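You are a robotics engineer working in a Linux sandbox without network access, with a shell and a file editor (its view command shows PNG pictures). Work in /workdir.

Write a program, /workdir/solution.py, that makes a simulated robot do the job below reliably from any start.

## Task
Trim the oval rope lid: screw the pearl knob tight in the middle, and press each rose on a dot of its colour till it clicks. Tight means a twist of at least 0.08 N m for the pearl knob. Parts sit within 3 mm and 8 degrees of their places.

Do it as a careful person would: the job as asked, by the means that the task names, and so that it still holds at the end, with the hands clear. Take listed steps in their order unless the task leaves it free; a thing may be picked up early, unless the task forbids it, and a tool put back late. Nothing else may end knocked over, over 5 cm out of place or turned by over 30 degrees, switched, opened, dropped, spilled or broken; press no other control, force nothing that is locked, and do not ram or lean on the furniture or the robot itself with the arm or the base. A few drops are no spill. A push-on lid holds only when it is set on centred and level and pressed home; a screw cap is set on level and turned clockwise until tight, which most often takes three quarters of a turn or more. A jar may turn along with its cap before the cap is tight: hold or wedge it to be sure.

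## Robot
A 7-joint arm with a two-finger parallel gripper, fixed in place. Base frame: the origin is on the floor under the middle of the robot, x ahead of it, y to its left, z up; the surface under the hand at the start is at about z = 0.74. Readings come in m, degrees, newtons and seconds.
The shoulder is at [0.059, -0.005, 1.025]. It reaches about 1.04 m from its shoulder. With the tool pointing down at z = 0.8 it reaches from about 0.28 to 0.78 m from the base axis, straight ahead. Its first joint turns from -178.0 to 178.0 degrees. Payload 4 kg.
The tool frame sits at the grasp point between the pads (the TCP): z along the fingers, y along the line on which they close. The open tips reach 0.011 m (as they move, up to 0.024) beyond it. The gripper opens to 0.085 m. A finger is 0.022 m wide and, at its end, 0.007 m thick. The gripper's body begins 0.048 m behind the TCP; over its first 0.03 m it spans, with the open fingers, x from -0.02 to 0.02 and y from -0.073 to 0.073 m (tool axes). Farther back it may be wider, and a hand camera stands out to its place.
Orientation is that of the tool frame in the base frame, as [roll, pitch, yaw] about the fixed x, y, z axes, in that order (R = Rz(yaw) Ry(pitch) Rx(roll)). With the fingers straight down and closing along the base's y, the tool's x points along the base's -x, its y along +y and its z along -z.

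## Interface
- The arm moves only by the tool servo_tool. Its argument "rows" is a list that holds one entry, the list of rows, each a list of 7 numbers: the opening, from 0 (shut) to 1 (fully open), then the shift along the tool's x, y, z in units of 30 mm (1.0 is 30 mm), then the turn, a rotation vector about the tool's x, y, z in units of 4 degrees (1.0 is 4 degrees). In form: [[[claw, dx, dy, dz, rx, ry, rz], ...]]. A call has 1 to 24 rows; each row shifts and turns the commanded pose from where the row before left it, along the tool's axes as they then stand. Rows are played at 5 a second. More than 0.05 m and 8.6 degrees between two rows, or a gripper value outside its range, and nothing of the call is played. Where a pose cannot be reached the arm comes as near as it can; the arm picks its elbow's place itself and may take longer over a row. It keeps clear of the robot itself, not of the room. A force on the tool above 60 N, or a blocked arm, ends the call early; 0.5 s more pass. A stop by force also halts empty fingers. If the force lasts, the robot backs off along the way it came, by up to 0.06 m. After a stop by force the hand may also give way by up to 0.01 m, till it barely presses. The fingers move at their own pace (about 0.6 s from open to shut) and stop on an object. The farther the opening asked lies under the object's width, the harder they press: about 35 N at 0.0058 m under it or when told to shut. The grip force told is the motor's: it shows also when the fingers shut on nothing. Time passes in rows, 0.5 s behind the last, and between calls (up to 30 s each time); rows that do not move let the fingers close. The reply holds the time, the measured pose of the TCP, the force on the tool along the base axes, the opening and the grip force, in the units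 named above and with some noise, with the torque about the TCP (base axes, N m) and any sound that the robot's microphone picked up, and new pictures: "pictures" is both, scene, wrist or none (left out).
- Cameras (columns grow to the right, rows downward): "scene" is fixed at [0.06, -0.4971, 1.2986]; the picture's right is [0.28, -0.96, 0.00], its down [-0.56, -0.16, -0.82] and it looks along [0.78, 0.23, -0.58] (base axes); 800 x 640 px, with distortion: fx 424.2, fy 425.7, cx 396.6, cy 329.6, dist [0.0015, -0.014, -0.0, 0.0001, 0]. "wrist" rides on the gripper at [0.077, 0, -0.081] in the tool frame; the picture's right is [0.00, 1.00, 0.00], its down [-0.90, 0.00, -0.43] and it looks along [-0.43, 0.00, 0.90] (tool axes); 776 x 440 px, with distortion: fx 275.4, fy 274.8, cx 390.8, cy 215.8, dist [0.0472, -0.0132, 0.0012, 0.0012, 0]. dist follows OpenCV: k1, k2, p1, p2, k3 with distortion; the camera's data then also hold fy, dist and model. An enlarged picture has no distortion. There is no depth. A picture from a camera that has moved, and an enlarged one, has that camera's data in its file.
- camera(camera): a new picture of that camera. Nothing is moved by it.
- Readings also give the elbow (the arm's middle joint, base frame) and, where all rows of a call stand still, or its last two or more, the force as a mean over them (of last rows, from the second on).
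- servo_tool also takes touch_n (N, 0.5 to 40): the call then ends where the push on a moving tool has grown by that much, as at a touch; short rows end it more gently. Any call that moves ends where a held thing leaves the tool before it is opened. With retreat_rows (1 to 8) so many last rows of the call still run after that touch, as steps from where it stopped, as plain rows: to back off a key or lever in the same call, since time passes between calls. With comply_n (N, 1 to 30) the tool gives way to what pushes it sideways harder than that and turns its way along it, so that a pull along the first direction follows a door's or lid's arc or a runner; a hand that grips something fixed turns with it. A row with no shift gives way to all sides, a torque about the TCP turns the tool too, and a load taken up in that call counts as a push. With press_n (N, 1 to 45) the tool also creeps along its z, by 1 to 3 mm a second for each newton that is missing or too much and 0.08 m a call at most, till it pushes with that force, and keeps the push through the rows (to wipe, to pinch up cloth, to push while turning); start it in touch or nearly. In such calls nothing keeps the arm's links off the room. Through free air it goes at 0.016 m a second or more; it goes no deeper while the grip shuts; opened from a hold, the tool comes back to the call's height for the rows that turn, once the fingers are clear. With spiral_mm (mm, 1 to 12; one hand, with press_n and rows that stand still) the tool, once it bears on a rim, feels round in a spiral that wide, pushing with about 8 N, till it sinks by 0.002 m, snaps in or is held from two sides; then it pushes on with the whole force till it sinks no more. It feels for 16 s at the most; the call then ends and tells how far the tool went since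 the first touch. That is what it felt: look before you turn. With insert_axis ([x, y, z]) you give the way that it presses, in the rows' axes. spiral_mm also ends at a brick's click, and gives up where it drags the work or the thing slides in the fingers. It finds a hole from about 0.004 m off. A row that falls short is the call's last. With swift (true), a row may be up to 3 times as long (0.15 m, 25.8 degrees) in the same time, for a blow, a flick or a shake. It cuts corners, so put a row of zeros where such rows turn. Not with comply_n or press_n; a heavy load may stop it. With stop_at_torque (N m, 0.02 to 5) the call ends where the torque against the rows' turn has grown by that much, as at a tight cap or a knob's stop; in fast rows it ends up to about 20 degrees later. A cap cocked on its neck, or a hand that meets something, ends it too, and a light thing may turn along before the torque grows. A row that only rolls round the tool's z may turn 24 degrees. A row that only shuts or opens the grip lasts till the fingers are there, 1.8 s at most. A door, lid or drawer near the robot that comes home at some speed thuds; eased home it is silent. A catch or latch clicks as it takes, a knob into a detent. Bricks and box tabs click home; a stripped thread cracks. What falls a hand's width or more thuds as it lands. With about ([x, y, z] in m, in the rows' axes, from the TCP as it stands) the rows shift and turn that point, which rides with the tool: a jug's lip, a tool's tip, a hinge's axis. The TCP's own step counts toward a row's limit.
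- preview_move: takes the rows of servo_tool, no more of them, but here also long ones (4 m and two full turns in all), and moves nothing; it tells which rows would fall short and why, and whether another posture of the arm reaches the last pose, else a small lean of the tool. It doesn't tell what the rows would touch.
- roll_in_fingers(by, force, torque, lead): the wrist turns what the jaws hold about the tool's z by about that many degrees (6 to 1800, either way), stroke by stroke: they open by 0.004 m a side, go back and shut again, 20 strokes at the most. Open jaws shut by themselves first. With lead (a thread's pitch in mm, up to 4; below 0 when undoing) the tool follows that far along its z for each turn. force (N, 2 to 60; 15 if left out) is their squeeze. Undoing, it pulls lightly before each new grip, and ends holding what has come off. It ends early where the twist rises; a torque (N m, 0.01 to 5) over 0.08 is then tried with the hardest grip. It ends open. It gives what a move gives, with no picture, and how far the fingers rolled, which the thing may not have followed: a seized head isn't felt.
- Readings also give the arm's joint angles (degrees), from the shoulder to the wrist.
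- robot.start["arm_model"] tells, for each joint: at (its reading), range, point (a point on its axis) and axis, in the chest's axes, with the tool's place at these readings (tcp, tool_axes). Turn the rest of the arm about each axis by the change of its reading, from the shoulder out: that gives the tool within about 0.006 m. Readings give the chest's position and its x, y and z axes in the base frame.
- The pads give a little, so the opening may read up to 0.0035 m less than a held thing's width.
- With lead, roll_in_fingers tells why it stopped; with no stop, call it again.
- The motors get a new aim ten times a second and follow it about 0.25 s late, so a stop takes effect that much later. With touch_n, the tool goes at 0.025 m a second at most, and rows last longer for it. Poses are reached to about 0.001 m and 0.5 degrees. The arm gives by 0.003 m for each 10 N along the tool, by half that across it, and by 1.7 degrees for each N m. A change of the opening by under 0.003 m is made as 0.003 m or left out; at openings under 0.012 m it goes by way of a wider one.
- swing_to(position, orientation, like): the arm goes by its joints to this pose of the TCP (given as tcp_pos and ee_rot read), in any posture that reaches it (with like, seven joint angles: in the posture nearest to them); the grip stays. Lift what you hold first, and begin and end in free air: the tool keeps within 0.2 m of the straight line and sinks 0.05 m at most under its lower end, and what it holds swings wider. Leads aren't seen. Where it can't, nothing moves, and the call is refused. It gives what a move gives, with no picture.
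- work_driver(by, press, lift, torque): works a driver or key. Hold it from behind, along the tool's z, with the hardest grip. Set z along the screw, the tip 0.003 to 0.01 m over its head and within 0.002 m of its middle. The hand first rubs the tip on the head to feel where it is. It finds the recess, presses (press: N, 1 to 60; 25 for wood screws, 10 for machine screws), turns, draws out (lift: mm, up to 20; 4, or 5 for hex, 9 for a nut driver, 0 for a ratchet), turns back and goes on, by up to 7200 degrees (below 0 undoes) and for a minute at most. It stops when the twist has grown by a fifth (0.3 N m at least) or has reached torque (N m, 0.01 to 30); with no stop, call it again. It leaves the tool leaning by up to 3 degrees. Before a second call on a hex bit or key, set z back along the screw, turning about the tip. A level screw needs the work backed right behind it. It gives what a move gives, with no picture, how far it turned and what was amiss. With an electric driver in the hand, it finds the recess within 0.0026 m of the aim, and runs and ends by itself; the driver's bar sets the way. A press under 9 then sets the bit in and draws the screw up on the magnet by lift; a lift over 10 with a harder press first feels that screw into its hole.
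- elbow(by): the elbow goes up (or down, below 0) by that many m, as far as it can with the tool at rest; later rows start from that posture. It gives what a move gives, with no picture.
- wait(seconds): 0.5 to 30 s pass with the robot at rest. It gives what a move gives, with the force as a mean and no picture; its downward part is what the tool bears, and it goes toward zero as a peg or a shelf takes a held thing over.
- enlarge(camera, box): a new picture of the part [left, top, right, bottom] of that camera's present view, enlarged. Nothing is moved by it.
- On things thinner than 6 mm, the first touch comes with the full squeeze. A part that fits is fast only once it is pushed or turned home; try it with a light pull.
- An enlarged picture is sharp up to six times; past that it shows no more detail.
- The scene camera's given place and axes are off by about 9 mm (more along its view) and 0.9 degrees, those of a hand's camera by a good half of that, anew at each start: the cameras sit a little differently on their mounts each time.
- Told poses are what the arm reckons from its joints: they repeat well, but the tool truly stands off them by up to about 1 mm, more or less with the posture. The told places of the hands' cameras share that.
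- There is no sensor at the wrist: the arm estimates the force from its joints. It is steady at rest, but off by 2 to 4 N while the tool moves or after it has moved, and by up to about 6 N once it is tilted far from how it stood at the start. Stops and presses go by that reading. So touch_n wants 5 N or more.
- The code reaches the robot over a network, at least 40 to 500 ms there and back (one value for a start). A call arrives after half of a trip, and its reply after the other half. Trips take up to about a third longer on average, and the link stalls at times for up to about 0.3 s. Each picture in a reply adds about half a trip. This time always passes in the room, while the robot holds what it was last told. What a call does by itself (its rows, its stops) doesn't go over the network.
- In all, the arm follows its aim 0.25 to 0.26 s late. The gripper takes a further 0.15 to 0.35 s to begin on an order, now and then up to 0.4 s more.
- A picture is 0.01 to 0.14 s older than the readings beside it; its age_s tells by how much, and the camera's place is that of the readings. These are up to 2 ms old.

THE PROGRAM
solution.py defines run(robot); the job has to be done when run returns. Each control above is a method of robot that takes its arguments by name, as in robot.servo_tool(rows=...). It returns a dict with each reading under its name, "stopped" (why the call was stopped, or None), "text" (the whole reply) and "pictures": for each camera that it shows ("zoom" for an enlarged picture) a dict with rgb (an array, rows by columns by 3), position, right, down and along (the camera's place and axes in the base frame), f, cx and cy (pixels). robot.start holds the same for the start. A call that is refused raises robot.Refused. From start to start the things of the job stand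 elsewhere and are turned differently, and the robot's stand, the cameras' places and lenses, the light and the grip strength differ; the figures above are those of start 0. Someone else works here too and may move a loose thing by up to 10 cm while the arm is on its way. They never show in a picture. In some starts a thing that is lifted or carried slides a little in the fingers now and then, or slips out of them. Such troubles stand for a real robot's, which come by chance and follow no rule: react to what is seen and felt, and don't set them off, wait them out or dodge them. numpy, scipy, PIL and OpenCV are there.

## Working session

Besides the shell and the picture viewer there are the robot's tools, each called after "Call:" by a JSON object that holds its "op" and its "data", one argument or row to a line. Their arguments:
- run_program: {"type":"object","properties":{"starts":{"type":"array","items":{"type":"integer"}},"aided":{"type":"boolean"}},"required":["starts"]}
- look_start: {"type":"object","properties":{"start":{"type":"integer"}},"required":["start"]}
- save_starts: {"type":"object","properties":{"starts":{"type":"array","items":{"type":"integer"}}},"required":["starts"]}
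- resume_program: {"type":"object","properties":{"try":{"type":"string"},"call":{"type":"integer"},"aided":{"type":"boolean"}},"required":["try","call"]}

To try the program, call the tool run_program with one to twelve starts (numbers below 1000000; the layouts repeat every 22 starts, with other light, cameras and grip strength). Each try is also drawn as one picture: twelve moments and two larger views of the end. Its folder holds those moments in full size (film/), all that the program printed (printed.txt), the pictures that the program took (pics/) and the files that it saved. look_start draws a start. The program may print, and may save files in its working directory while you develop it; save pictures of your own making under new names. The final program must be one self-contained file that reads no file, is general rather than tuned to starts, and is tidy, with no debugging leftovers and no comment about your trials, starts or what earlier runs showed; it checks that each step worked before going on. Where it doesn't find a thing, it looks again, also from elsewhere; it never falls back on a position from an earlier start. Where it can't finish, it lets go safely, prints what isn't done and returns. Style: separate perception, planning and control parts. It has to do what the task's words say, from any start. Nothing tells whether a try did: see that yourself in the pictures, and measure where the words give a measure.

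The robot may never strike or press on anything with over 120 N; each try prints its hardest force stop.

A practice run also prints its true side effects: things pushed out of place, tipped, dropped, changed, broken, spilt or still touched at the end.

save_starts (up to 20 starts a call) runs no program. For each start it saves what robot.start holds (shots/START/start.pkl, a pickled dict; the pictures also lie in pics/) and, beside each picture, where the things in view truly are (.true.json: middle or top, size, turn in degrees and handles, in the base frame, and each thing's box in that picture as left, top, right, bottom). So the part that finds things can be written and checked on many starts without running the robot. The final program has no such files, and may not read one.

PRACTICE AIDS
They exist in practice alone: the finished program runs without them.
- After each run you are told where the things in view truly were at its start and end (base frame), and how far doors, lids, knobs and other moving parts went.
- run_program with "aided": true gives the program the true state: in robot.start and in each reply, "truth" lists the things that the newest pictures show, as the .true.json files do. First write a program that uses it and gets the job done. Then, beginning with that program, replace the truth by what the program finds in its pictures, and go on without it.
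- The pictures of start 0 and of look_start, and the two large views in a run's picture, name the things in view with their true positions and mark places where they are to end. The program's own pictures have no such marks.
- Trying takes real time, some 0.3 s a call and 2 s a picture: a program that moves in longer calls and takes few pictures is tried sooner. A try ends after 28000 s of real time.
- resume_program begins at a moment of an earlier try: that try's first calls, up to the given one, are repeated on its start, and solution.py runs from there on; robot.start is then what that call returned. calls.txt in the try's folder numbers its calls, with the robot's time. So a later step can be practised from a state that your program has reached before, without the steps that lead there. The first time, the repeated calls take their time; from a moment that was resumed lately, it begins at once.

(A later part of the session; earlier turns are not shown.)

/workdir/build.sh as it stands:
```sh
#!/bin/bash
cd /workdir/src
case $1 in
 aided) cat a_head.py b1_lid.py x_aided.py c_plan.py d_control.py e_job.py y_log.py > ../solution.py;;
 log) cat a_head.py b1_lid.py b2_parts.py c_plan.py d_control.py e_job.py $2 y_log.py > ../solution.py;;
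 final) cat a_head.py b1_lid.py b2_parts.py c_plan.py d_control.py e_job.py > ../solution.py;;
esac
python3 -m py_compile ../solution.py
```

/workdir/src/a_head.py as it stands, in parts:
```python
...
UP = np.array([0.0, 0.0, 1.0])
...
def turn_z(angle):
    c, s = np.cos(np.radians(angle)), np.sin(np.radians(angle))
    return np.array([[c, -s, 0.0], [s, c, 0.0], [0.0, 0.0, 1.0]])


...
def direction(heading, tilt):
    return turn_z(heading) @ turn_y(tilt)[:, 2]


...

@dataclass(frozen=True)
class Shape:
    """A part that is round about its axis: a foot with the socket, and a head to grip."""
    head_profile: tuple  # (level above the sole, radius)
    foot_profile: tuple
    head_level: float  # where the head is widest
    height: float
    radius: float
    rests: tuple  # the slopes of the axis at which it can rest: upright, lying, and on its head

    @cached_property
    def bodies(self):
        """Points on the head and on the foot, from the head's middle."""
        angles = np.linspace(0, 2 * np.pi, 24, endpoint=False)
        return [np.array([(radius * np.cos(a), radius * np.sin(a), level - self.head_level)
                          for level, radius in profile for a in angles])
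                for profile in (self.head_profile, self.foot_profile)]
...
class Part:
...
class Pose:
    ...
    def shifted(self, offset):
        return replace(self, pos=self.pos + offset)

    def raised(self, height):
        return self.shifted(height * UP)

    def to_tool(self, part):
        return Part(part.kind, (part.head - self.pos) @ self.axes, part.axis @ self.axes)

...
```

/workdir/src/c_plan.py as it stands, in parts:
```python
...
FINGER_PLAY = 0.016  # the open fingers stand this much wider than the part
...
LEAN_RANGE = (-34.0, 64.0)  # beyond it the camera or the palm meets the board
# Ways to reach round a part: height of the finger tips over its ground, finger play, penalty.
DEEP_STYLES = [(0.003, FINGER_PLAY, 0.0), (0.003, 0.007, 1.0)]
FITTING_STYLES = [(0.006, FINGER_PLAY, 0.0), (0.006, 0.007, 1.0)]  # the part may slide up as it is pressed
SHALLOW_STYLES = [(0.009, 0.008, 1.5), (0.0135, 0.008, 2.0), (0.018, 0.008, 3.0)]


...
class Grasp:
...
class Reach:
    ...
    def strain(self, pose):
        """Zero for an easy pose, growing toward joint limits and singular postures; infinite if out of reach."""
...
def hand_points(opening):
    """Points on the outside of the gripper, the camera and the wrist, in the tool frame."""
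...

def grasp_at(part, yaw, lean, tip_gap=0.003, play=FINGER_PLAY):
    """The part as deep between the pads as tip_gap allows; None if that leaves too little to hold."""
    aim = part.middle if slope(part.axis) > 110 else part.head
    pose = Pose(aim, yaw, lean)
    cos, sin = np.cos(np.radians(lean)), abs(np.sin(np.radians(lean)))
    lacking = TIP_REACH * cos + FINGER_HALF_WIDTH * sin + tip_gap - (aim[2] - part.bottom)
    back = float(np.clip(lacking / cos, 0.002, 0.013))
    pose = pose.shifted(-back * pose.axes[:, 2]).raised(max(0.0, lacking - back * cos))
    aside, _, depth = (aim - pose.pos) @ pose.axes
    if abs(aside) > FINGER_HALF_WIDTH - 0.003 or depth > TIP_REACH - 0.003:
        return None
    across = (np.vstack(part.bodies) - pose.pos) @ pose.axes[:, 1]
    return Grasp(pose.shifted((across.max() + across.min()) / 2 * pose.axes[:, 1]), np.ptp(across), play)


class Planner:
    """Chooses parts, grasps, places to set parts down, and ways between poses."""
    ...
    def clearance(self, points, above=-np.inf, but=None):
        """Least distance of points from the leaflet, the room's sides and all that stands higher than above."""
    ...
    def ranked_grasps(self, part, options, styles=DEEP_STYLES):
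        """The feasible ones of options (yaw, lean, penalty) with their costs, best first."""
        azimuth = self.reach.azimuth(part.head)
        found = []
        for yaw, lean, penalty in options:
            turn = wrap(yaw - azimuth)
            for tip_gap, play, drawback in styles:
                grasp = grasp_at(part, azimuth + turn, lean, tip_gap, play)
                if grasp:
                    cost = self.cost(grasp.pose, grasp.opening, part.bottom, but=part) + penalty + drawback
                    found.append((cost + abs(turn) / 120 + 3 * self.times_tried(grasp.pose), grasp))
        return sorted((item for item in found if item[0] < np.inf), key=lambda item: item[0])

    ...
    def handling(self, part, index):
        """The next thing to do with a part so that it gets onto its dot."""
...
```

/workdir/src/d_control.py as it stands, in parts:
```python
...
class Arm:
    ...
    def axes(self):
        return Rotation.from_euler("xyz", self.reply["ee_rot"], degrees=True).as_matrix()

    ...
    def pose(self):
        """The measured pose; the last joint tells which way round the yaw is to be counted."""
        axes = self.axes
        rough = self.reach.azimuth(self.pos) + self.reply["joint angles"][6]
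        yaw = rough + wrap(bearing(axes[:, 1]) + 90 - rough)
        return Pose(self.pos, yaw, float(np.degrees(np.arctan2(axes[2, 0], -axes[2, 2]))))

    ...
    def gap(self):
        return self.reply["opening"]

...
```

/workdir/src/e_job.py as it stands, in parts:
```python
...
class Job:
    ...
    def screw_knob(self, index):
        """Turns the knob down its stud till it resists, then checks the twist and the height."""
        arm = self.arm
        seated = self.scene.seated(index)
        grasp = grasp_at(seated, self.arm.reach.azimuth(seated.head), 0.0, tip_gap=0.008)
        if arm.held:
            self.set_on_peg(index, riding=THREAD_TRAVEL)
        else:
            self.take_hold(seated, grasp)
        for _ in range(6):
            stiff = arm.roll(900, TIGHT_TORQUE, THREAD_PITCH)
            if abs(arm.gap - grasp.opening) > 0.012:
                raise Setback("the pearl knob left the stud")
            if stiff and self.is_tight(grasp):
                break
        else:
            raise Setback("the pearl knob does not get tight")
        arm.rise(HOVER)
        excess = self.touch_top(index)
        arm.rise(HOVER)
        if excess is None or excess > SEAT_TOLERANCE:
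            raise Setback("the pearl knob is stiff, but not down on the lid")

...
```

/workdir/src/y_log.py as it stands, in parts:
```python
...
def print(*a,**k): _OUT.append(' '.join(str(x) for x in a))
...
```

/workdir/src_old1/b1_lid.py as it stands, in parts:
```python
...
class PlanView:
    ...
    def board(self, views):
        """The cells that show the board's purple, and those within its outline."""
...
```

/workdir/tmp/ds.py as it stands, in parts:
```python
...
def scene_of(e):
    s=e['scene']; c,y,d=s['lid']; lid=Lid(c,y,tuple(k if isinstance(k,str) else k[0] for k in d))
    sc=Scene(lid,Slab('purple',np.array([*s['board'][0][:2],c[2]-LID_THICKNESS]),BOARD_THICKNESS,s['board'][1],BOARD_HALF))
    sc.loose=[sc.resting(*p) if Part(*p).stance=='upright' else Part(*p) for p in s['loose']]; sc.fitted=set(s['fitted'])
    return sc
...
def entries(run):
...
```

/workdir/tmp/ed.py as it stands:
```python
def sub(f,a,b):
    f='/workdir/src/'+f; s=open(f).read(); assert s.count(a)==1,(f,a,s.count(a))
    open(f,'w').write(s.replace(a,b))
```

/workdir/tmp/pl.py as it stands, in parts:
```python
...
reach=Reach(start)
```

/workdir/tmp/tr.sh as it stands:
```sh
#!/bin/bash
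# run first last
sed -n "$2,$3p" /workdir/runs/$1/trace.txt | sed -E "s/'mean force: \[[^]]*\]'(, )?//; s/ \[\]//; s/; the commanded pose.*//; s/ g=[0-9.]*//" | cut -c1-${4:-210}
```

```bash
cd /workdir; for r in 2200 2223 2292 2407; do n=$(grep -n "did not click" runs/025_start$r/trace.txt | head -1 | cut -d: -f1); echo == $r $n; tmp/tr.sh 025_start$r $((n-16)) $n 200 | sed -E 's/q=\[[^]]*\]//'; done
```

```text
== 2200 276
#196 t=595.8 take_hold/grip/set_opening  p=[0.621, -0.1263, 0.8024] F=[1.0, -0.3, 2.3] T=0.0 o=0.0304 
#197 t=597.6 lift/feel_to {'touch_n': 12.0} p=[0.6216, -0.126, 0.8153] F=[0.9, -0.3, -1.1] T=-0.05 o=0.0304  
   >fitting_pose [0.6062, -0.137, 0.8019] yaw-15 lean12
#198 t=599.8 press_rose/_drop/set_on_peg/travel/follow  p=[0.6067, -0.1366, 0.8198] F=[1.1, 0.2, -0.2] T=-0.1 o=0.0304  
#199 t=601.2 press_rose/_drop/set_on_peg/follow  p=[0.6069, -0.1366, 0.8165] F=[0.5, 0.8, 1.0] T=-0.08 o=0.0304  
#200 t=603.7 press_rose/_drop/set_on_peg/feel_to {'touch_n': 6.0} p=[0.6067, -0.1369, 0.8093] F=[0.5, -0.3, 1.1] T=-0.05 o=0.0304  ["stopped in row 8: the force on the t
#201 t=605.9 press_rose/_drop/set_on_peg/press {'press_n': 6} p=[0.6076, -0.1371, 0.8091] F=[1.6, -0.8, 4.1] T=-0.06 o=0.0304 
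#202 t=614.2 press_rose/_drop/set_on_peg/press {'press_n': 8, 'spiral_mm': 5} p=[0.6111, -0.1373, 0.8023] F=[0.6, 0.1, 1.1] T=-0.07 o=0.0304  ['the tool went since the f
#203 t=616.4 press_rose/press_till_click/press {'press_n': 15} p=[0.6113, -0.1373, 0.8022] F=[-2.5, 0.7, 14.8] T=-0.1 o=0.0304 
#204 t=618.6 press_rose/press_till_click/press {'press_n': 25} p=[0.6112, -0.1373, 0.8021] F=[-2.3, 1.4, 24.1] T=-0.1 o=0.0304 
#205 t=620.8 press_rose/press_till_click/press {'press_n': 35} p=[0.6109, -0.1372, 0.8019] F=[-0.8, 0.5, 32.4] T=-0.09 o=0.0304 
#206 t=622.9 press_rose/press_till_click/press {'press_n': 45} p=[0.6106, -0.1373, 0.8018] F=[-0.4, 0.6, 43.3] T=-0.11 o=0.0304 
#207 t=625.1 press_rose/press_till_click/press {'press_n': 45} p=[0.6105, -0.1373, 0.8018] F=[0.2, 0.7, 44.3] T=-0.11 o=0.0304 
#208 t=627.2 press_rose/press_till_click/press {'press_n': 1} p=[0.6104, -0.1369, 0.8022] F=[4.3, -0.9, 4.9] T=-0.16 o=0.0304 
#209 t=629.2 press_rose/release/set_opening  p=[0.6103, -0.1369, 0.8022] F=[0.7, -0.3, 0.6] T=-0.16 o=0.0467 
#210 t=631.2 press_rose/rise  p=[0.6068, -0.1367, 0.8386] F=[0.6, 0.1, -0.7] T=-0.23 o=0.0467  
Trying again: the red rose did not click
== 2223 379
#271 t=701.0 take_hold/grip/set_opening  p=[0.7473, 0.0598, 0.8023] F=[0.8, -0.4, 2.7] T=0.07 o=0.0304 
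#272 t=702.7 lift/feel_to {'touch_n': 12.0} p=[0.7478, 0.0589, 0.8152] F=[-0.6, -1.7, 0.6] T=-0.02 o=0.0304  
   >fitting_pose [0.7288, 0.0542, 0.8016] yaw5 lean12
#273 t=704.9 press_rose/_drop/set_on_peg/travel/follow  p=[0.7291, 0.0533, 0.8192] F=[-0.1, -0.2, 1.1] T=0.06 o=0.0304  
#274 t=706.2 press_rose/_drop/set_on_peg/follow  p=[0.729, 0.0533, 0.8167] F=[0.1, -0.4, 1.3] T=0.05 o=0.0304  
#275 t=708.7 press_rose/_drop/set_on_peg/feel_to {'touch_n': 6.0} p=[0.7292, 0.0536, 0.8089] F=[-0.6, -0.4, 0.3] T=0.07 o=0.0304  ["stopped in row 8: the force on the tool c
#276 t=710.8 press_rose/_drop/set_on_peg/press {'press_n': 6} p=[0.7297, 0.0537, 0.8087] F=[-0.6, 0.1, 4.8] T=0.07 o=0.0304 
#277 t=717.6 press_rose/_drop/set_on_peg/press {'press_n': 8, 'spiral_mm': 5} p=[0.7312, 0.0571, 0.8023] F=[0.3, -0.4, 0.5] T=0.12 o=0.0304  ['the tool went since the first 
#278 t=719.7 press_rose/press_till_click/press {'press_n': 15} p=[0.7317, 0.057, 0.8019] F=[-3.3, -1.1, 13.8] T=0.0 o=0.0304 
#279 t=721.8 press_rose/press_till_click/press {'press_n': 25} p=[0.7316, 0.0569, 0.8018] F=[-3.9, -1.7, 24.4] T=0.04 o=0.0304 
#280 t=723.8 press_rose/press_till_click/press {'press_n': 35} p=[0.7312, 0.0567, 0.8015] F=[-2.3, -1.3, 33.8] T=0.03 o=0.0304 
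#281 t=726.3 press_rose/press_till_click/press {'press_n': 45} p=[0.7301, 0.0565, 0.8018] F=[-2.8, -1.3, 4.7] T=0.03 o=0.0304  ['stops so far: 1', 'stopped in row 6: the arm
#282 t=728.4 press_rose/press_till_click/press {'press_n': 45} p=[0.7303, 0.0562, 0.8006] F=[-8.1, -1.6, 39.7] T=0.12 o=0.0304  ['stops so far: 1']
#283 t=730.5 press_rose/press_till_click/press {'press_n': 1} p=[0.728, 0.0566, 0.802] F=[4.0, -0.8, 3.8] T=0.13 o=0.0304  ['stops so far: 1']
#284 t=732.2 press_rose/release/set_opening  p=[0.7254, 0.0557, 0.7994] F=[0.9, -0.1, -0.1] T=0.0 o=0.046  ['stops so far: 1']
#285 t=733.9 press_rose/rise  p=[0.7233, 0.0549, 0.8368] F=[1.5, -0.3, -2.1] T=-0.1 o=0.046  ['stops so far: 1']
Trying again: the pink rose did not click
== 2292 155
#109 t=393.5 take_hold/grip/set_opening  p=[0.5582, 0.3592, 0.7879] F=[0.4, -0.7, 0.2] T=-0.08 o=0.0299 
#110 t=395.1 lift/feel_to {'touch_n': 12.0} p=[0.5604, 0.3588, 0.7998] F=[0.5, -2.1, -1.7] T=-0.06 o=0.0299  
   >fitting_pose [0.6071, 0.1114, 0.8025] yaw12 lean12
#111 t=398.9 press_rose/_drop/set_on_peg/travel/follow  p=[0.608, 0.1112, 0.8195] F=[0.0, -4.0, -0.6] T=0.08 o=0.0299  
#112 t=400.1 press_rose/_drop/set_on_peg/follow  p=[0.6082, 0.1116, 0.8168] F=[0.3, -4.9, -0.2] T=0.1 o=0.0299  
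#113 t=402.3 press_rose/_drop/set_on_peg/feel_to {'touch_n': 6.0} p=[0.6076, 0.1114, 0.8108] F=[0.0, -3.9, 1.3] T=0.09 o=0.0299  ["stopped in row 6: the force on the tool c
#114 t=404.4 press_rose/_drop/set_on_peg/press {'press_n': 6} p=[0.6081, 0.1117, 0.8107] F=[-0.8, -3.9, 5.6] T=0.09 o=0.0299 
#115 t=413.4 press_rose/_drop/set_on_peg/press {'press_n': 8, 'spiral_mm': 5} p=[0.6063, 0.1129, 0.8054] F=[-2.7, -2.8, 0.7] T=-0.04 o=0.0296  ['the tool went since the fir
#116 t=415.4 press_rose/press_till_click/press {'press_n': 15} p=[0.6067, 0.1129, 0.8038] F=[-4.9, -3.2, 14.0] T=-0.06 o=0.0296 
#117 t=417.5 press_rose/press_till_click/press {'press_n': 25} p=[0.6066, 0.1128, 0.8037] F=[-4.3, -3.2, 23.6] T=-0.06 o=0.0299 
#118 t=419.6 press_rose/press_till_click/press {'press_n': 35} p=[0.6066, 0.1127, 0.8036] F=[-4.3, -3.4, 35.0] T=-0.06 o=0.0299 
#119 t=421.6 press_rose/press_till_click/press {'press_n': 45} p=[0.607, 0.1122, 0.8032] F=[-4.0, -3.7, 44.4] T=-0.04 o=0.0299 
#120 t=423.7 press_rose/press_till_click/press {'press_n': 45} p=[0.6069, 0.1122, 0.8031] F=[-2.4, -3.9, 43.9] T=-0.04 o=0.0299 
#121 t=425.8 press_rose/press_till_click/press {'press_n': 1} p=[0.6054, 0.1119, 0.8034] F=[2.6, -1.7, 3.2] T=-0.03 o=0.0299 
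#122 t=428.0 press_rose/release/set_opening  p=[0.6058, 0.112, 0.8048] F=[-1.6, -3.7, -2.5] T=-0.03 o=0.0464 
#123 t=429.9 press_rose/rise  p=[0.6027, 0.1112, 0.8411] F=[0.0, -1.7, -3.0] T=-0.06 o=0.0464  
Trying again: the red rose did not click
== 2407 264
#185 t=473.4 take_hold/grip/set_opening  p=[0.7451, 0.012, 0.8013] F=[2.5, 1.6, 1.1] T=-0.15 o=0.0304 
#186 t=474.6 lift/feel_to {'touch_n': 12.0} p=[0.7452, 0.0117, 0.8122] F=[1.6, 0.8, -1.4] T=-0.2 o=0.0304  
   >fitting_pose [0.7283, 0.0052, 0.8005] yaw11 lean12
#187 t=476.6 press_rose/_drop/set_on_peg/travel/follow  p=[0.7278, 0.0041, 0.8164] F=[0.9, -0.1, -0.7] T=-0.19 o=0.0304  
#188 t=477.5 press_rose/_drop/set_on_peg/follow  p=[0.728, 0.0044, 0.8137] F=[1.1, 0.3, 0.5] T=-0.15 o=0.0304  
#189 t=479.7 press_rose/_drop/set_on_peg/feel_to {'touch_n': 6.0} p=[0.7287, 0.0045, 0.8079] F=[0.8, 1.1, -1.0] T=-0.13 o=0.0304  ["stopped in row 8: the force on the tool 
#190 t=481.5 press_rose/_drop/set_on_peg/press {'press_n': 6} p=[0.729, 0.0049, 0.8078] F=[0.1, 0.2, 5.1] T=-0.07 o=0.0304 
#191 t=488.7 press_rose/_drop/set_on_peg/press {'press_n': 8, 'spiral_mm': 5} p=[0.7311, 0.0087, 0.8011] F=[0.2, 1.1, 0.5] T=-0.17 o=0.0304  ['the tool went since the first
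#192 t=490.4 press_rose/press_till_click/press {'press_n': 15} p=[0.7316, 0.0085, 0.8009] F=[-2.0, 1.5, 13.1] T=-0.17 o=0.0304 
#193 t=492.2 press_rose/press_till_click/press {'press_n': 25} p=[0.7313, 0.008, 0.8006] F=[-3.1, 1.8, 23.1] T=-0.22 o=0.0304 
#194 t=494.0 press_rose/press_till_click/press {'press_n': 35} p=[0.7286, 0.0061, 0.7972] F=[-2.1, -0.6, 31.1] T=-0.15 o=0.0308 
#195 t=496.3 press_rose/press_till_click/press {'press_n': 45} p=[0.7287, 0.0061, 0.7981] F=[-2.1, -0.1, 7.7] T=-0.29 o=0.0308  ['stops so far: 1', 'stopped in row 6: the 
#196 t=498.0 press_rose/press_till_click/press {'press_n': 45} p=[0.7285, 0.0059, 0.7972] F=[-8.3, -0.1, 41.0] T=-0.29 o=0.0308  ['stops so far: 1']
#197 t=499.8 press_rose/press_till_click/press {'press_n': 1} p=[0.726, 0.0059, 0.7974] F=[2.8, 0.9, 3.6] T=-0.28 o=0.0308  ['stops so far: 1']
#198 t=501.4 press_rose/release/set_opening  p=[0.7261, 0.0059, 0.7972] F=[1.2, 0.0, -0.3] T=-0.24 o=0.0467  ['stops so far: 1']
#199 t=502.8 press_rose/rise  p=[0.7229, 0.0062, 0.8337] F=[0.2, 0.1, -1.5] T=-0.09 o=0.0471  ['stops so far: 1']
Trying again: the pink rose did not click
```

```bash
cd /workdir; cat tmp/t10.py; echo ------; cat tmp/pl.py; echo -----; grep -n "INJ\|Trying\|>find_parts\|>calibrate" runs/025_start2453/trace.txt | cut -c1-330 | head -24
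```

```text
from pl import *
P=entries('021_start69'); e=[e for e in P if 'search' in e['tag']][20]
sc=scene_of(e); sc.loose=[]
p=Part('knob',np.array([0.8638,-0.0913,0.7549]),direction(12,155)); sc.loose=[p]
pl=Planner(reach,sc); print(sc.board.top,p.bottom,p.middle)
for lean in (15,30,45,60):
  for tg,play,_ in DEEP_STYLES[1:]+SHALLOW_STYLES:
    g=grasp_at(p,0,lean,tg,play)
    if not g: print(lean,tg,None); continue
    pts=g.pose.pos+hand_points(g.opening)@g.pose.axes.T
    ahead,aside,h=((pts-sc.board.top)).T
    print(lean,tg,round(reach.strain(g.pose),2),round(reach.strain(g.pose.raised(.04)),2),'leaf',(0.186+0.4*h-ahead).min().round(4),'board',sc.board.gap(pts).round(4),'all',round(pl.clearance(pts,p.bottom,p),4))
for t in e['pic']['truth']:
    if t['name'] in('leaflet','pearl knob'): print(t)
ims=[(lg.rgb(x),str(x['n'])) for x in P if 'search' in x['tag'] and x['name']=='camera'][:1]
im=ims[0][0]; cv2.imwrite('m.png',cv2.resize(im[0:160,250:530,::-1],None,fx=4,fy=4,interpolation=cv2.INTER_CUBIC))
for head,h,t in (([0.8638,-0.0913,0.7549],12,155),([0.8669,-0.0924,0.757],3,139),([0.8644,-0.0914,0.7544],9,154)):
    p=Part('knob',np.array(head),direction(h,t)); sc.loose=[p]; pl=Planner(reach,sc)
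    try: t0=time.time(); H=pl.handling(p,0); print(H.grasp.pose.pos,H.grasp.pose.yaw,H.grasp.pose.lean,H.set_down.pos,time.time()-t0)
    except Setback as s: print(s)
------
from ds import *
import pickle
exec(open('/workdir/src/c_plan.py').read())
start=pickle.load(open(sorted(glob.glob('/workdir/shots/*/start.pkl'))[0],'rb'))
reach=Reach(start)
-----
22:   >calibrate [ 1.5 -3.4 -1.1  9.   0.6  5. ] [ 0.6898 -0.1408  0.771 ] -0.1 ('knob', 'red', 'red', 'pink', 'pink', 'yellow', 'yellow')
23:   >find_parts pink upright [0.7658, 0.0202, 0.7767] h0 t0; pink upright [0.7632, -0.3226, 0.7767] h0 t0; knob tipped [0.6448, -0.3977, 0.7696] h-163 t88; red upright [0.706, 0.0538, 0.7767] h0 t0; yellow upright [0.7221, 0.1799, 0.7767] h0 t0; red upright [0.7227, -0.2487, 0.7767] h0 t0; yellow upright [0.6846, -0.5303, 0.77
53:INJ pearl knob edge [ 0.793 -0.09   0.771] 0.053 30
56:Trying again: injected
70:   >find_parts 
71:   >find_parts pink upright [0.7658, 0.0202, 0.7767] h0 t0; pink upright [0.7629, -0.3228, 0.7767] h0 t0; red upright [0.7059, 0.0541, 0.7767] h0 t0; yellow upright [0.7218, 0.1801, 0.7767] h0 t0; yellow upright [0.6844, -0.5306, 0.7767] h0 t0; red upright [0.7224, -0.2485, 0.7767] h0 t0
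85:   >find_parts 
86:   >find_parts pink upright [0.7657, 0.0202, 0.7767] h0 t0; pink upright [0.763, -0.3227, 0.7767] h0 t0; red upright [0.706, 0.0541, 0.7767] h0 t0; red upright [0.7226, -0.2489, 0.7767] h0 t0; yellow upright [0.7219, 0.1801, 0.7767] h0 t0; yellow upright [0.6847, -0.5303, 0.7767] h0 t0
112:   >find_parts 
113:   >find_parts pink upright [0.7658, 0.0206, 0.7767] h0 t0; pink upright [0.7637, -0.3228, 0.7767] h0 t0; red upright [0.7061, 0.0538, 0.7767] h0 t0; red upright [0.7226, -0.2488, 0.7767] h0 t0; yellow upright [0.7223, 0.1801, 0.7767] h0 t0; yellow upright [0.6845, -0.5302, 0.7767] h0 t0; knob tipped [0.8677, -0.096, 0.7546]
114:Trying again: no way to take the pearl knob where it is
127:   >find_parts 
128:   >find_parts pink upright [0.7655, 0.0207, 0.7767] h0 t0; pink upright [0.7631, -0.3227, 0.7767] h0 t0; red upright [0.7057, 0.054, 0.7767] h0 t0; red upright [0.7227, -0.2489, 0.7767] h0 t0; yellow upright [0.7217, 0.1802, 0.7767] h0 t0; yellow upright [0.6845, -0.5303, 0.7767] h0 t0
141:   >find_parts 
142:   >find_parts pink upright [0.7658, 0.0205, 0.7767] h0 t0; pink upright [0.7631, -0.3227, 0.7767] h0 t0; red upright [0.7061, 0.0541, 0.7767] h0 t0; red upright [0.7227, -0.249, 0.7767] h0 t0; yellow upright [0.7224, 0.18, 0.7767] h0 t0; yellow upright [0.6847, -0.5303, 0.7767] h0 t0
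168:   >find_parts 
169:   >find_parts pink upright [0.7658, 0.0203, 0.7767] h0 t0; pink upright [0.7637, -0.3229, 0.7767] h0 t0; red upright [0.7063, 0.0537, 0.7767] h0 t0; yellow upright [0.7223, 0.1801, 0.7767] h0 t0; yellow upright [0.6844, -0.5301, 0.7767] h0 t0; red upright [0.7227, -0.2489, 0.7767] h0 t0; knob tipped [0.8674, -0.0959, 0.7546
170:Trying again: no way to take the pearl knob where it is
183:   >find_parts 
184:   >find_parts pink upright [0.7659, 0.0207, 0.7767] h0 t0; pink upright [0.7633, -0.3227, 0.7767] h0 t0; red upright [0.7061, 0.0541, 0.7767] h0 t0; red upright [0.7225, -0.2485, 0.7767] h0 t0; yellow upright [0.7223, 0.18, 0.7767] h0 t0; yellow upright [0.6845, -0.5303, 0.7767] h0 t0
197:   >find_parts 
198:   >find_parts pink upright [0.7654, 0.0205, 0.7767] h0 t0; pink upright [0.7631, -0.3227, 0.7767] h0 t0; red upright [0.7061, 0.0541, 0.7767] h0 t0; red upright [0.7224, -0.2486, 0.7767] h0 t0; yellow upright [0.722, 0.1806, 0.7767] h0 t0; yellow upright [0.6846, -0.5303, 0.7767] h0 t0
224:   >find_parts 
225:   >find_parts pink upright [0.7659, 0.0203, 0.7767] h0 t0; pink upright [0.7637, -0.3229, 0.7767] h0 t0; red upright [0.7061, 0.0537, 0.7767] h0 t0; yellow upright [0.7221, 0.1801, 0.7767] h0 t0; yellow upright [0.6845, -0.5302, 0.7767] h0 t0; red upright [0.7227, -0.249, 0.7767] h0 t0; knob tipped [0.8674, -0.096, 0.7546] 
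```

```bash
cd /workdir/tmp; cat > t11.py <<'EOF'
from pl import *
P=entries('025_start2453'); e=[e for e in P if 'search' in e['tag']][20]
sc=scene_of(e); sc.loose=[]
for t in e['pic']['truth']:
    if t['name'] in('leaflet','pearl knob') or 'board' in t['name'] or 'mat' in t['name']: print(t)
print(sc.board.top,sc.board.yaw)
ims=[(lg.rgb(x),str(x['n'])) for x in P if 'search' in x['tag'] and x['name']=='camera'][:1]
im=ims[0][0]; cv2.imwrite('m.png',cv2.resize(im[0:160,250:530,::-1],None,fx=3,fy=3,interpolation=cv2.INTER_CUBIC))
EOF
python3 t11.py; sed -n 113p ../runs/025_start2453/trace.txt | grep -o "knob.*"; ls ../runs/025_start2453
```

```text
{'name': 'pearl knob', 'centre': [0.866, -0.1, 0.755], 'size': [0.03, 0.029, 0.037], 'yaw': 180.0, 'tilt': 87, 'foot_top_z': [0.733, 0.777]}
[ 0.69       -0.19999999  0.75467805] 0.0
knob tipped [0.8677, -0.096, 0.7546] h81 t88
calls.txt
film
film.png
log.pkl
pics
printed.txt
solution.py
trace.txt
```

View /workdir/tmp/m.png

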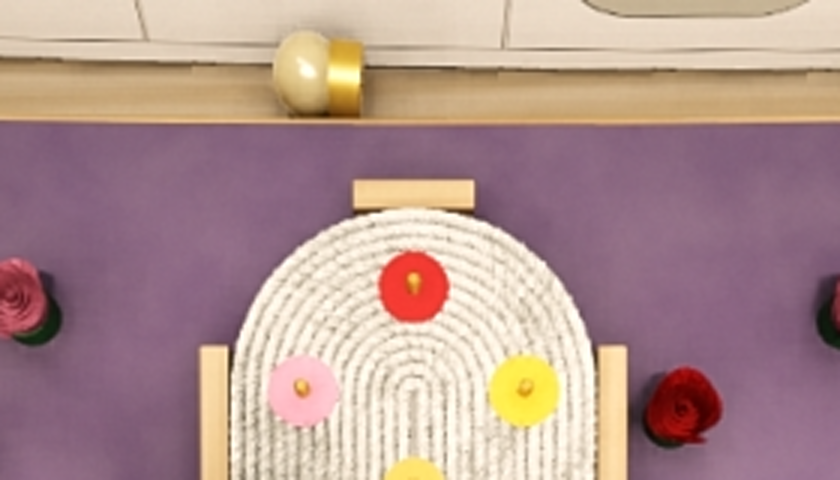

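```bash
cd /workdir/tmp; cat > t11.py <<'EOF'
from pl import *
P=entries('025_start2453'); e=[e for e in P if 'search' in e['tag']][20]
sc=scene_of(e)
p=Part('knob',np.array([0.8677, -0.096, 0.7546]),direction(81,88)); sc.loose=[p]
pl=Planner(reach,sc)
for yaw in (0,-9):
 for lean in (15,22,30,38,45,60):
  for tg,play,_ in SHALLOW_STYLES:
   for short in (0,0.005):
    g=grasp_at(replace(p,head=p.head-turn_z(yaw)@[short,0,0]),yaw,lean,tg,play)
    if not g: continue
    pts=g.pose.pos+hand_points(g.opening)@g.pose.axes.T
    ahead,aside,h=((pts-sc.board.top)).T
    print(yaw,lean,tg,short,'strain',round(reach.strain(g.pose),2),round(reach.strain(g.pose.raised(.04)),2),'leaf',(0.188+0.4*h-ahead).min().round(4),'board',sc.board.gap(pts).round(4),'all',round(pl.clearance(pts,p.bottom,p),4),'in tool',(g.pose.to_tool(p).head*1000).round(1))
EOF
python3 t11.py | head -60
```

```text
0 15 0.009 0 strain inf inf leaf -0.0196 board 0.0085 all -0.0196 in tool [-1.8 -4.5 19.8]
0 15 0.009 0.005 strain inf inf leaf -0.0146 board 0.0048 all -0.0146 in tool [ 3.  -4.5 21.1]
0 22 0.009 0 strain 0.0 0.0 leaf -0.0029 board 0.0085 all -0.0029 in tool [-3.  -4.5 20.3]
0 22 0.009 0.005 strain 0.0 0.0 leaf 0.0021 board 0.0051 all 0.0021 in tool [ 1.7 -4.5 22.2]
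0 38 0.009 0 strain 1.06 0.82 leaf -0.0018 board 0.009 all -0.0018 in tool [-5.6 -4.5 20.2]
0 38 0.009 0.005 strain inf 0.87 leaf 0.0032 board 0.0046 all 0.0032 in tool [-1.7 -4.5 23.3]
0 45 0.009 0 strain inf inf leaf -0.0011 board 0.0088 all -0.0011 in tool [-6.6 -4.5 19.6]
0 45 0.009 0.005 strain inf inf leaf 0.0039 board 0.0047 all 0.0039 in tool [-3.  -4.5 23.1]
0 60 0.009 0 strain inf inf leaf 0.0009 board 0.0036 all 0.0009 in tool [-7.7 -4.5 17.4]
0 60 0.009 0.005 strain inf inf leaf 0.0059 board 0.0036 all 0.0016 in tool [-5.2 -4.5 21.8]
-9 15 0.009 0 strain inf inf leaf -0.0215 board 0.0046 all -0.0215 in tool [-1.8 -3.7 19.8]
-9 15 0.009 0.005 strain inf inf leaf -0.0166 board 0.0 all -0.0166 in tool [ 3.  -3.7 21.1]
-9 22 0.009 0 strain 0.0 0.0 leaf -0.0069 board 0.005 all -0.0069 in tool [-3.  -3.7 20.3]
-9 22 0.009 0.005 strain 0.0 0.0 leaf -0.002 board 0.0013 all -0.002 in tool [ 1.7 -3.7 22.2]
-9 38 0.009 0 strain inf 0.91 leaf -0.0058 board 0.0044 all -0.0058 in tool [-5.6 -3.7 20.2]
-9 38 0.009 0.005 strain inf 0.97 leaf -0.0008 board 0.0031 all -0.0008 in tool [-1.7 -3.7 23.3]
-9 45 0.009 0 strain inf inf leaf -0.005 board 0.0045 all -0.005 in tool [-6.6 -3.7 19.6]
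-9 45 0.009 0.005 strain inf inf leaf -0.0001 board 0.0021 all -0.0001 in tool [-3.  -3.7 23.1]
-9 60 0.009 0 strain inf inf leaf -0.003 board 0.0036 all -0.003 in tool [-7.7 -3.7 17.4]
-9 60 0.009 0.005 strain inf inf leaf 0.0019 board 0.0012 all 0.0 in tool [-5.2 -3.7 21.8]
```

```bash
cd /workdir/tmp; cat > t11.py <<'EOF'
from pl import *
P=entries('025_start2453'); e=[e for e in P if 'search' in e['tag']][20]
sc=scene_of(e)
for p in (Part('knob',np.array([0.8677, -0.096, 0.7546]),direction(81,88)),Part('knob',np.array([0.866, -0.096, 0.7546]),direction(90,88)),Part('red',np.array([0.866, -0.096, 0.7546]),direction(90,80)),Part('red',np.array([0.866, -0.096, 0.7617]),UP)):
 sc.loose=[p]; print(p.kind,p.head)
 pl=Planner(reach,sc)
 for yaw in (0,):
  for lean in (24,30):
   for tg in (0.005,0.007):
    for short in (0.004,0.006):
     g=grasp_at(p,yaw,lean,tg,0.008)
     if not g: print(lean,tg,None); continue
     g=replace(g,pose=g.pose.shifted(-turn_z(yaw)@[short,0,0]))
     pts=g.pose.pos+hand_points(g.opening)@g.pose.axes.T
     ahead,aside,h=((pts-sc.board.top)).T
     print(yaw,lean,tg,short,'strain',round(reach.strain(g.pose),2),round(reach.strain(g.pose.raised(.04)),2),'leaf',(0.188+0.4*h-ahead).min().round(4),'board',sc.board.gap(pts).round(4),'in tool',(g.pose.to_tool(p).head*1000).round(1))
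EOF
python3 t11.py | head -60; sed -n 40,48p ../runs/025_start2453/calls.txt | cut -c1-150; sed -n 53,58p ../runs/025_start2453/trace.txt | cut -c1-150; cat ed.py
```

```text
knob [ 0.8677 -0.096   0.7546]
0 24 0.005 0.004 strain 0.0 0.0 leaf -0.0004 board 0.0033 in tool [ 2.  -4.5 18.4]
0 24 0.005 0.006 strain 0.0 0.0 leaf 0.0016 board 0.0013 in tool [ 3.8 -4.5 19.2]
0 24 0.007 0.004 strain 0.0 0.0 leaf 0.0004 board 0.0041 in tool [ 1.2 -4.5 20.2]
0 24 0.007 0.006 strain 0.0 0.0 leaf 0.0024 board 0.0028 in tool [ 3.  -4.5 21. ]
0 30 0.005 0.004 strain 0.05 0.0 leaf -0.0001 board 0.0037 in tool [ 1.1 -4.5 19. ]
0 30 0.005 0.006 strain 0.07 0.0 leaf 0.0019 board 0.0017 in tool [ 2.9 -4.5 20. ]
0 30 0.007 0.004 strain 0.04 0.0 leaf 0.0007 board 0.0042 in tool [ 0.1 -4.5 20.8]
0 30 0.007 0.006 strain 0.06 0.0 leaf 0.0027 board 0.0026 in tool [ 1.9 -4.5 21.8]
knob [ 0.866  -0.096   0.7546]
0 24 0.005 0.004 strain 0.0 0.0 leaf 0.0013 board 0.0016 in tool [ 2.  -3.7 18.4]
0 24 0.005 0.006 strain 0.0 0.0 leaf 0.0033 board 0.0005 in tool [ 3.8 -3.7 19.2]
0 24 0.007 0.004 strain 0.0 0.0 leaf 0.0021 board 0.0029 in tool [ 1.2 -3.7 20.2]
0 24 0.007 0.006 strain 0.0 0.0 leaf 0.0041 board 0.0025 in tool [ 3.  -3.7 21. ]
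0 30 0.005 0.004 strain 0.07 0.0 leaf 0.0016 board 0.002 in tool [ 1.1 -3.7 19. ]
0 30 0.005 0.006 strain 0.1 0.0 leaf 0.0036 board 0.0 in tool [ 2.9 -3.7 20. ]
0 30 0.007 0.004 strain 0.06 0.0 leaf 0.0024 board 0.0028 in tool [ 0.1 -3.7 20.8]
0 30 0.007 0.006 strain 0.09 0.0 leaf 0.0044 board 0.002 in tool [ 1.9 -3.7 21.8]
red [ 0.866  -0.096   0.7546]
0 24 0.005 0.004 strain 0.0 0.0 leaf 0.001 board 0.0015 in tool [ 2.3 -9.  17.8]
0 24 0.005 0.006 strain 0.0 0.0 leaf 0.003 board 0.0 in tool [ 4.1 -9.  18.6]
0 24 0.007 0.004 strain 0.0 0.0 leaf 0.0018 board 0.0024 in tool [ 1.4 -9.  19.6]
0 24 0.007 0.006 strain 0.0 0.0 leaf 0.0038 board 0.0018 in tool [ 3.3 -9.  20.4]
0 30 0.005 0.004 strain 0.06 0.0 leaf 0.0013 board 0.002 in tool [ 1.5 -9.  18.4]
0 30 0.005 0.006 strain 0.09 0.0 leaf 0.0033 board 0.0 in tool [ 3.2 -9.  19.4]
0 30 0.007 0.004 strain 0.05 0.0 leaf 0.0021 board 0.0023 in tool [ 0.5 -9.  20.2]
0 30 0.007 0.006 strain 0.08 0.0 leaf 0.0041 board 0.0012 in tool [ 2.2 -9.  21.2]
red [ 0.866  -0.096   0.7617]
0 24 0.005 0.004 strain 0.0 0.0 leaf -0.0 board 0.0029 in tool [ 3.7  0.  11.4]
0 24 0.005 0.006 strain 0.0 0.0 leaf 0.002 board 0.001 in tool [ 5.5  0.  12.2]
0 24 0.007 0.004 strain 0.0 0.0 leaf 0.0017 board 0.0032 in tool [ 3.7  0.  13.6]
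0 24 0.007 0.006 strain 0.0 0.0 leaf 0.0037 board 0.0025 in tool [ 5.5  0.  14.4]
0 30 0.005 0.004 strain 0.06 0.0 leaf 0.0002 board 0.0034 in tool [ 3.5  0.  12.2]
0 30 0.005 0.006 strain 0.09 0.0 leaf 0.0022 board 0.0014 in tool [ 5.2  0.  13.2]
0 30 0.007 0.004 strain 0.07 0.0 leaf 0.0022 board 0.003 in tool [ 3.5  0.  14.5]
0 30 0.007 0.006 strain 0.09 0.0 leaf 0.0042 board 0.002 in tool [ 5.2  0.  15.5]
40 78.6 s servo_tool
41 80.0 s servo_tool
42 83.9 s servo_tool
43 85.3 s servo_tool
44 87.1 s wait
45 88.9 s servo_tool
46 90.5 s servo_tool
47 93.4 s swing_to
48 94.6 s servo_tool
INJ pearl knob edge [ 0.793 -0.09   0.771] 0.053 30
#43 t=85.3 screw_knob/_drop/set_opening  p=[0.7915, -0.0895, 0.851] F=[-0.6, 1.6, -0.6] T=-0.37 o=0.0505 g=0.1 q=[4, 51, 14, 74, -6, 28, -11] ['mean f
#44 t=87.1 screw_knob/_drop  p=[0.7915, -0.0895, 0.851] F=[-0.7, 1.5, -0.7] T=-0.36 o=0.0505 g=0.1 q=[4, 51, 14, 74, -6, 28, -11] ['mean force: [-0.69
Trying again: injected
#45 t=88.9 recover/get_clear/rise  p=[0.7927, -0.0896, 0.9296] F=[0.6, 0.1, 1.1] T=-0.14 o=0.0505 g=0.1 q=[4, 45, 15, 69, -6, 38, -11] 
#46 t=90.5 recover/search/set_opening  p=[0.7913, -0.0891, 0.9296] F=[1.5, 1.4, 1.8] T=-0.25 o=0.0853 g=0.0 q=[4, 45, 15, 69, -6, 38, -11] ['mean forc
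def sub(f,a,b):
    f='/workdir/src/'+f; s=open(f).read(); assert s.count(a)==1,(f,a,s.count(a))
    open(f,'w').write(s.replace(a,b))
```

```bash
cd /workdir/tmp; cp -r ../src ../src_old3; python3 - <<'EOF'
from ed import sub
sub('c_plan.py','''# Ways to reach round a part: height of the finger tips over its ground, finger play, penalty.
DEEP_STYLES = [(0.003, FINGER_PLAY, 0.0), (0.003, 0.007, 1.0)]
FITTING_STYLES = [(0.006, FINGER_PLAY, 0.0), (0.006, 0.007, 1.0)]  # the part may slide up as it is pressed
SHALLOW_STYLES = [(0.009, 0.008, 1.5), (0.0135, 0.008, 2.0), (0.018, 0.008, 3.0)]
''','''

@dataclass(frozen=True)
class Style:
    """A way to reach round a part."""
    tip_gap: float  # height of the finger tips over its ground
    play: float = FINGER_PLAY
    penalty: float = 0.0
    short: float = 0.0  # how far the fingers stop short of its middle


DEEP_STYLES = [Style(0.003), Style(0.003, 0.007, 1.0)]
FITTING_STYLES = [Style(0.006), Style(0.006, 0.007, 1.0)]  # the part may slide up as it is pressed
SHALLOW_STYLES = [Style(0.009, 0.008, 1.5), Style(0.0135, 0.008, 2.0), Style(0.018, 0.008, 3.0),
                  Style(0.007, 0.008, 4.0, short=0.005)]
''')
sub('c_plan.py','''def grasp_at(part, yaw, lean, tip_gap=0.003, play=FINGER_PLAY):
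    """The part as deep between the pads as tip_gap allows; None if that leaves too little to hold."""''','''def grasp_at(part, yaw, lean, style=DEEP_STYLES[0]):
    """The part as deep between the pads as the style allows; None if that leaves too little to hold."""''')
sub('c_plan.py','FINGER_HALF_WIDTH * sin + tip_gap - (aim','FINGER_HALF_WIDTH * sin + style.tip_gap - (aim')
sub('c_plan.py','''    return Grasp(pose.shifted((across.max() + across.min()) / 2 * pose.axes[:, 1]), np.ptp(across), play)''',
'''    offset = (across.max() + across.min()) / 2 * pose.axes[:, 1] - style.short * turn_z(yaw)[:, 0]
    return Grasp(pose.shifted(offset), np.ptp(across), style.play)''')
sub('c_plan.py','''            for tip_gap, play, drawback in styles:
                grasp = grasp_at(part, azimuth + turn, lean, tip_gap, play)
                if grasp:
                    cost = self.cost(grasp.pose, grasp.opening, part.bottom, but=part) + penalty + drawback
''','''            for style in styles:
                if grasp := grasp_at(part, azimuth + turn, lean, style):
                    cost = self.cost(grasp.pose, grasp.opening, part.bottom, but=part) + penalty + style.penalty
''')
sub('e_job.py','0.0, tip_gap=0.008)','0.0, Style(tip_gap=0.008))')
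EOF
cat > t11.py <<'EOF'
from pl import *
P=entries('025_start2453'); e=[e for e in P if 'search' in e['tag']][20]
sc=scene_of(e)
for p in (Part('knob',np.array([0.8677, -0.096, 0.7546]),direction(81,88)),Part('knob',np.array([0.866, -0.096, 0.7546]),direction(90,88)),Part('red',np.array([0.866, -0.096, 0.7546]),direction(90,80)),Part('red',np.array([0.866, -0.096, 0.7617]),UP),Part('knob',np.array([0.8638,-0.0913,0.7549]),direction(12,155)),Part('knob',np.array([0.867, -0.25, 0.7546]),direction(90,88))):
    sc.loose=[p]; pl=Planner(reach,sc)
    try: t0=time.time(); H=pl.handling(p,0); print(H.grasp.pose.pos,H.grasp.pose.yaw,H.grasp.pose.lean,H.set_down.pos,H.set_down.lean,time.time()-t0)
    except Setback as s: print(s)
EOF
python3 t11.py; cd ..; ./build.sh log
```

```text
[ 0.8562     -0.10050863  0.7725227 ] 6.217248937900877e-15 30 [0.73295272 0.02985538 0.78752964] 30 1.5049915313720703
[ 0.8545     -0.09974243  0.7725227 ] 2.220446049250313e-14 30 [0.75224142 0.01072315 0.78752964] 30 1.255455493927002
[ 0.8545     -0.10496436  0.77181364] 2.220446049250313e-14 30 [0.75501378 0.00629792 0.78752964] 30 1.210958480834961
[ 0.8595    -0.096      0.7790516] -6.217248937900877e-15 30 [0.71510035 0.04427125 0.79402964] 30 0.2641623020172119
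[ 0.85585316 -0.09174313  0.77479725] 6.217248937900877e-15 30 [0.70075615 0.01207683 0.78952964] 30 3.0910019874572754
[ 0.85280761 -0.25374243  0.77106629] 3.552713678800501e-15 45 [ 0.74806547 -0.3285438   0.78607323] 45 0.6435530185699463
```

Call:
{"op": "resume_program", "data": {
  "try": "025_start2453",
  "call": 45,
  "aided": true
}}

```text
start 2453: the program ran to its end; ended at 802 s after 285 calls; force stops 0; side effects: none; picture: runs/026_start2453/film.png
truly, at the start (base frame, m): press rose middle [0.722, -0.249, 0.768], turned 32.0 degrees; press rose middle [0.763, -0.322, 0.768], turned 63.0 degrees; press rose middle [0.721, 0.18, 0.768], turned -173.0 degrees; press rose middle [0.705, 0.054, 0.768], turned -173.0 degrees; press rose middle [0.765, 0.02, 0.768], turned -2.0 degrees; press rose middle [0.685, -0.529, 0.768], turned 76.0 degrees; pearl knob middle [0.649, -0.396, 0.769], turned -78.0 degrees
truly, at the end (base frame, m): press rose middle [0.771, -0.141, 0.785], turned 112.0 degrees; press rose middle [0.649, -0.185, 0.785], turned 76.0 degrees; press rose middle [0.649, -0.095, 0.785], turned 169.0 degrees; press rose middle [0.607, -0.139, 0.785], turned 174.0 degrees; press rose middle [0.729, -0.095, 0.785], turned 1.0 degrees; press rose middle [0.729, -0.185, 0.785], turned 92.0 degrees; pearl knob middle [0.689, -0.14, 0.79], turned 173.0 degrees; oval rope lid middle [0.689, -0.14, 0.767], turned -1.0 degrees; purple work board middle [0.69, -0.2, 0.753], turned -90.0 degrees; leaflet middle [0.974, -0.13, 0.873], turned -91.0 degrees
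Trying again: the pearl knob is not between the fingers
Done: the knob is tight and the six roses are home.
```

```bash
cd /workdir; n=$(grep -n "not between" runs/026_start2453/trace.txt | head -1 | cut -d: -f1); tmp/tr.sh 026_start2453 $((n-12)) $n 230 | sed -E 's/q=\[[^]]*\]//'; grep -n ">inspect\|>handling" runs/026_start2453/trace.txt | head -14 | cut -c1-200
```

```text
#74 t=246.3 line_up/set_opening  p=[0.6482, -0.3841, 0.8311] F=[1.4, 1.0, -0.3] T=-0.08 o=0.0455 
#75 t=252.1 line_up/travel/follow  p=[0.6602, -0.3702, 0.8304] F=[-0.8, 3.6, -0.1] T=-0.1 o=0.0455  
#76 t=253.9 line_up/travel/follow  p=[0.6597, -0.3704, 0.8202] F=[-2.1, 1.9, 0.9] T=0.28 o=0.0455  
#77 line_up/inspect/view/photo camera
#78 line_up/inspect/enlarged/photo enlarge
   >inspect_part knob tipped [0.6625, -0.3806, 0.7705] h86 t88 from knob tipped [0.6601, -0.3809, 0.7705] h88 t88
   >handling [0.6632, -0.3694, 0.7798] yaw-94 lean60 w0.030 play0.016 -> [0.6355, -0.3487, 0.7891] yaw-120 lean-28
#79 t=256.3 take_hold/follow  p=[0.6626, -0.3698, 0.8071] F=[-1.2, 2.2, -0.2] T=0.16 o=0.0455  
#80 t=258.7 take_hold/feel_to {'touch_n': 9.0} p=[0.6627, -0.3701, 0.7797] F=[-1.6, 2.9, 0.0] T=0.38 o=0.0455  
#81 t=260.3 take_hold/grip/set_opening  p=[0.6627, -0.37, 0.7797] F=[-1.7, 2.9, 0.1] T=0.39 o=0.0295 
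#82 t=261.7 lift/feel_to {'touch_n': 12.0} p=[0.662, -0.3708, 0.7918] F=[-1.7, 2.4, -0.5] T=-0.04 o=0.0295  
#83 t=265.5 put_down/travel/follow  p=[0.6353, -0.3502, 0.8065] F=[0.1, -0.6, 2.5] T=-0.27 o=0.0175  ['stopped in row 16: the held thing left the tool
Trying again: the pearl knob is not between the fingers
65:   >handling [0.8561, -0.1005, 0.7734] yaw-0 lean30 w0.039 play0.008 -> [0.6696, -0.4275, 0.7884] yaw11 lean30
70:   >inspect_part knob tipped [0.8614, -0.096, 0.7555] h98 t88 from knob tipped [0.8676, -0.0961, 0.7555] h82 t88
71:   >handling [0.8549, -0.1004, 0.7694] yaw-0 lean30 w0.039 play0.016 -> [0.6732, -0.4249, 0.7844] yaw-4 lean30
76:   >inspect_part knob tipped [0.863, -0.0963, 0.7555] h92 t88 from knob tipped [0.8614, -0.096, 0.7555] h98 t88
77:   >handling [0.8516, -0.1005, 0.7734] yaw2 lean30 w0.037 play0.008 -> [0.6484, -0.3843, 0.7884] yaw-2 lean30
88:   >handling [0.6604, -0.3697, 0.7798] yaw-92 lean60 w0.030 play0.016 -> [0.6355, -0.3487, 0.7891] yaw-120 lean-28
94:   >inspect_part knob tipped [0.6625, -0.3806, 0.7705] h86 t88 from knob tipped [0.6601, -0.3809, 0.7705] h88 t88
95:   >handling [0.6632, -0.3694, 0.7798] yaw-94 lean60 w0.030 play0.016 -> [0.6355, -0.3487, 0.7891] yaw-120 lean-28
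117:   >handling [0.6325, -0.3748, 0.782] yaw-105 lean0 w0.030 play0.016 -> [0.62, -0.321, 0.782] yaw-134 lean0
122:   >inspect_part knob tipped [0.6322, -0.374, 0.7705] h-107 t88 from knob tipped [0.6325, -0.3748, 0.7705] h-105 t88
123:   >handling [0.6322, -0.374, 0.782] yaw-107 lean0 w0.030 play0.016 -> [0.62, -0.321, 0.782] yaw-134 lean0
132:   >handling [0.6111, -0.3292, 0.7798] yaw46 lean60 w0.030 play0.016 -> [0.6244, -0.3132, 0.7891] yaw61 lean-28
137:   >inspect_part knob tipped [0.6229, -0.325, 0.7705] h-133 t88 from knob tipped [0.6189, -0.3211, 0.7705] h-134 t88
138:   >handling [0.6151, -0.3332, 0.7798] yaw47 lean60 w0.030 play0.016 -> [0.6246, -0.3333, 0.7891] yaw59 lean-28
```

```bash
cd /workdir; ./build.sh final; wc -l solution.py; awk 'length>120' solution.py; grep -n "truth\|pickle\|open(\|_LOG\|INJ\|TODO\|debug" solution.py; python3 -m pyflakes solution.py 2>&1 | head; sed -n '/^# Planning/,/^class Reach/p' solution.py
```

```text
1622 solution.py
python3.13: No module named pyflakes
# Planning
# ======================================================================================

FINGER_PLAY = 0.016  # the open fingers stand this much wider than the part
HOVER = 0.04
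LEAN_RANGE = (-34.0, 64.0)  # beyond it the camera or the palm meets the board


@dataclass(frozen=True)
class Style:
    """A way to reach round a part."""
    tip_gap: float  # height of the finger tips over its ground
    play: float = FINGER_PLAY
    penalty: float = 0.0
    short: float = 0.0  # how far the fingers stop short of its middle


DEEP_STYLES = [Style(0.003), Style(0.003, 0.007, 1.0)]
FITTING_STYLES = [Style(0.006), Style(0.006, 0.007, 1.0)]  # the part may slide up as it is pressed
SHALLOW_STYLES = [Style(0.009, 0.008, 1.5), Style(0.0135, 0.008, 2.0), Style(0.018, 0.008, 3.0),
                  Style(0.007, 0.008, 4.0, short=0.005)]


@dataclass(frozen=True, eq=False)
class Grasp:
    pose: Pose
    width: float  # of the part between the pads
    play: float

    @property
    def opening(self):
        return self.width + self.play


@dataclass(frozen=True, eq=False)
class Handling:
    """A grasp and, unless the part goes straight to the lid, where to set it down."""
    grasp: Grasp
    set_down: Pose = None


class Reach:
```

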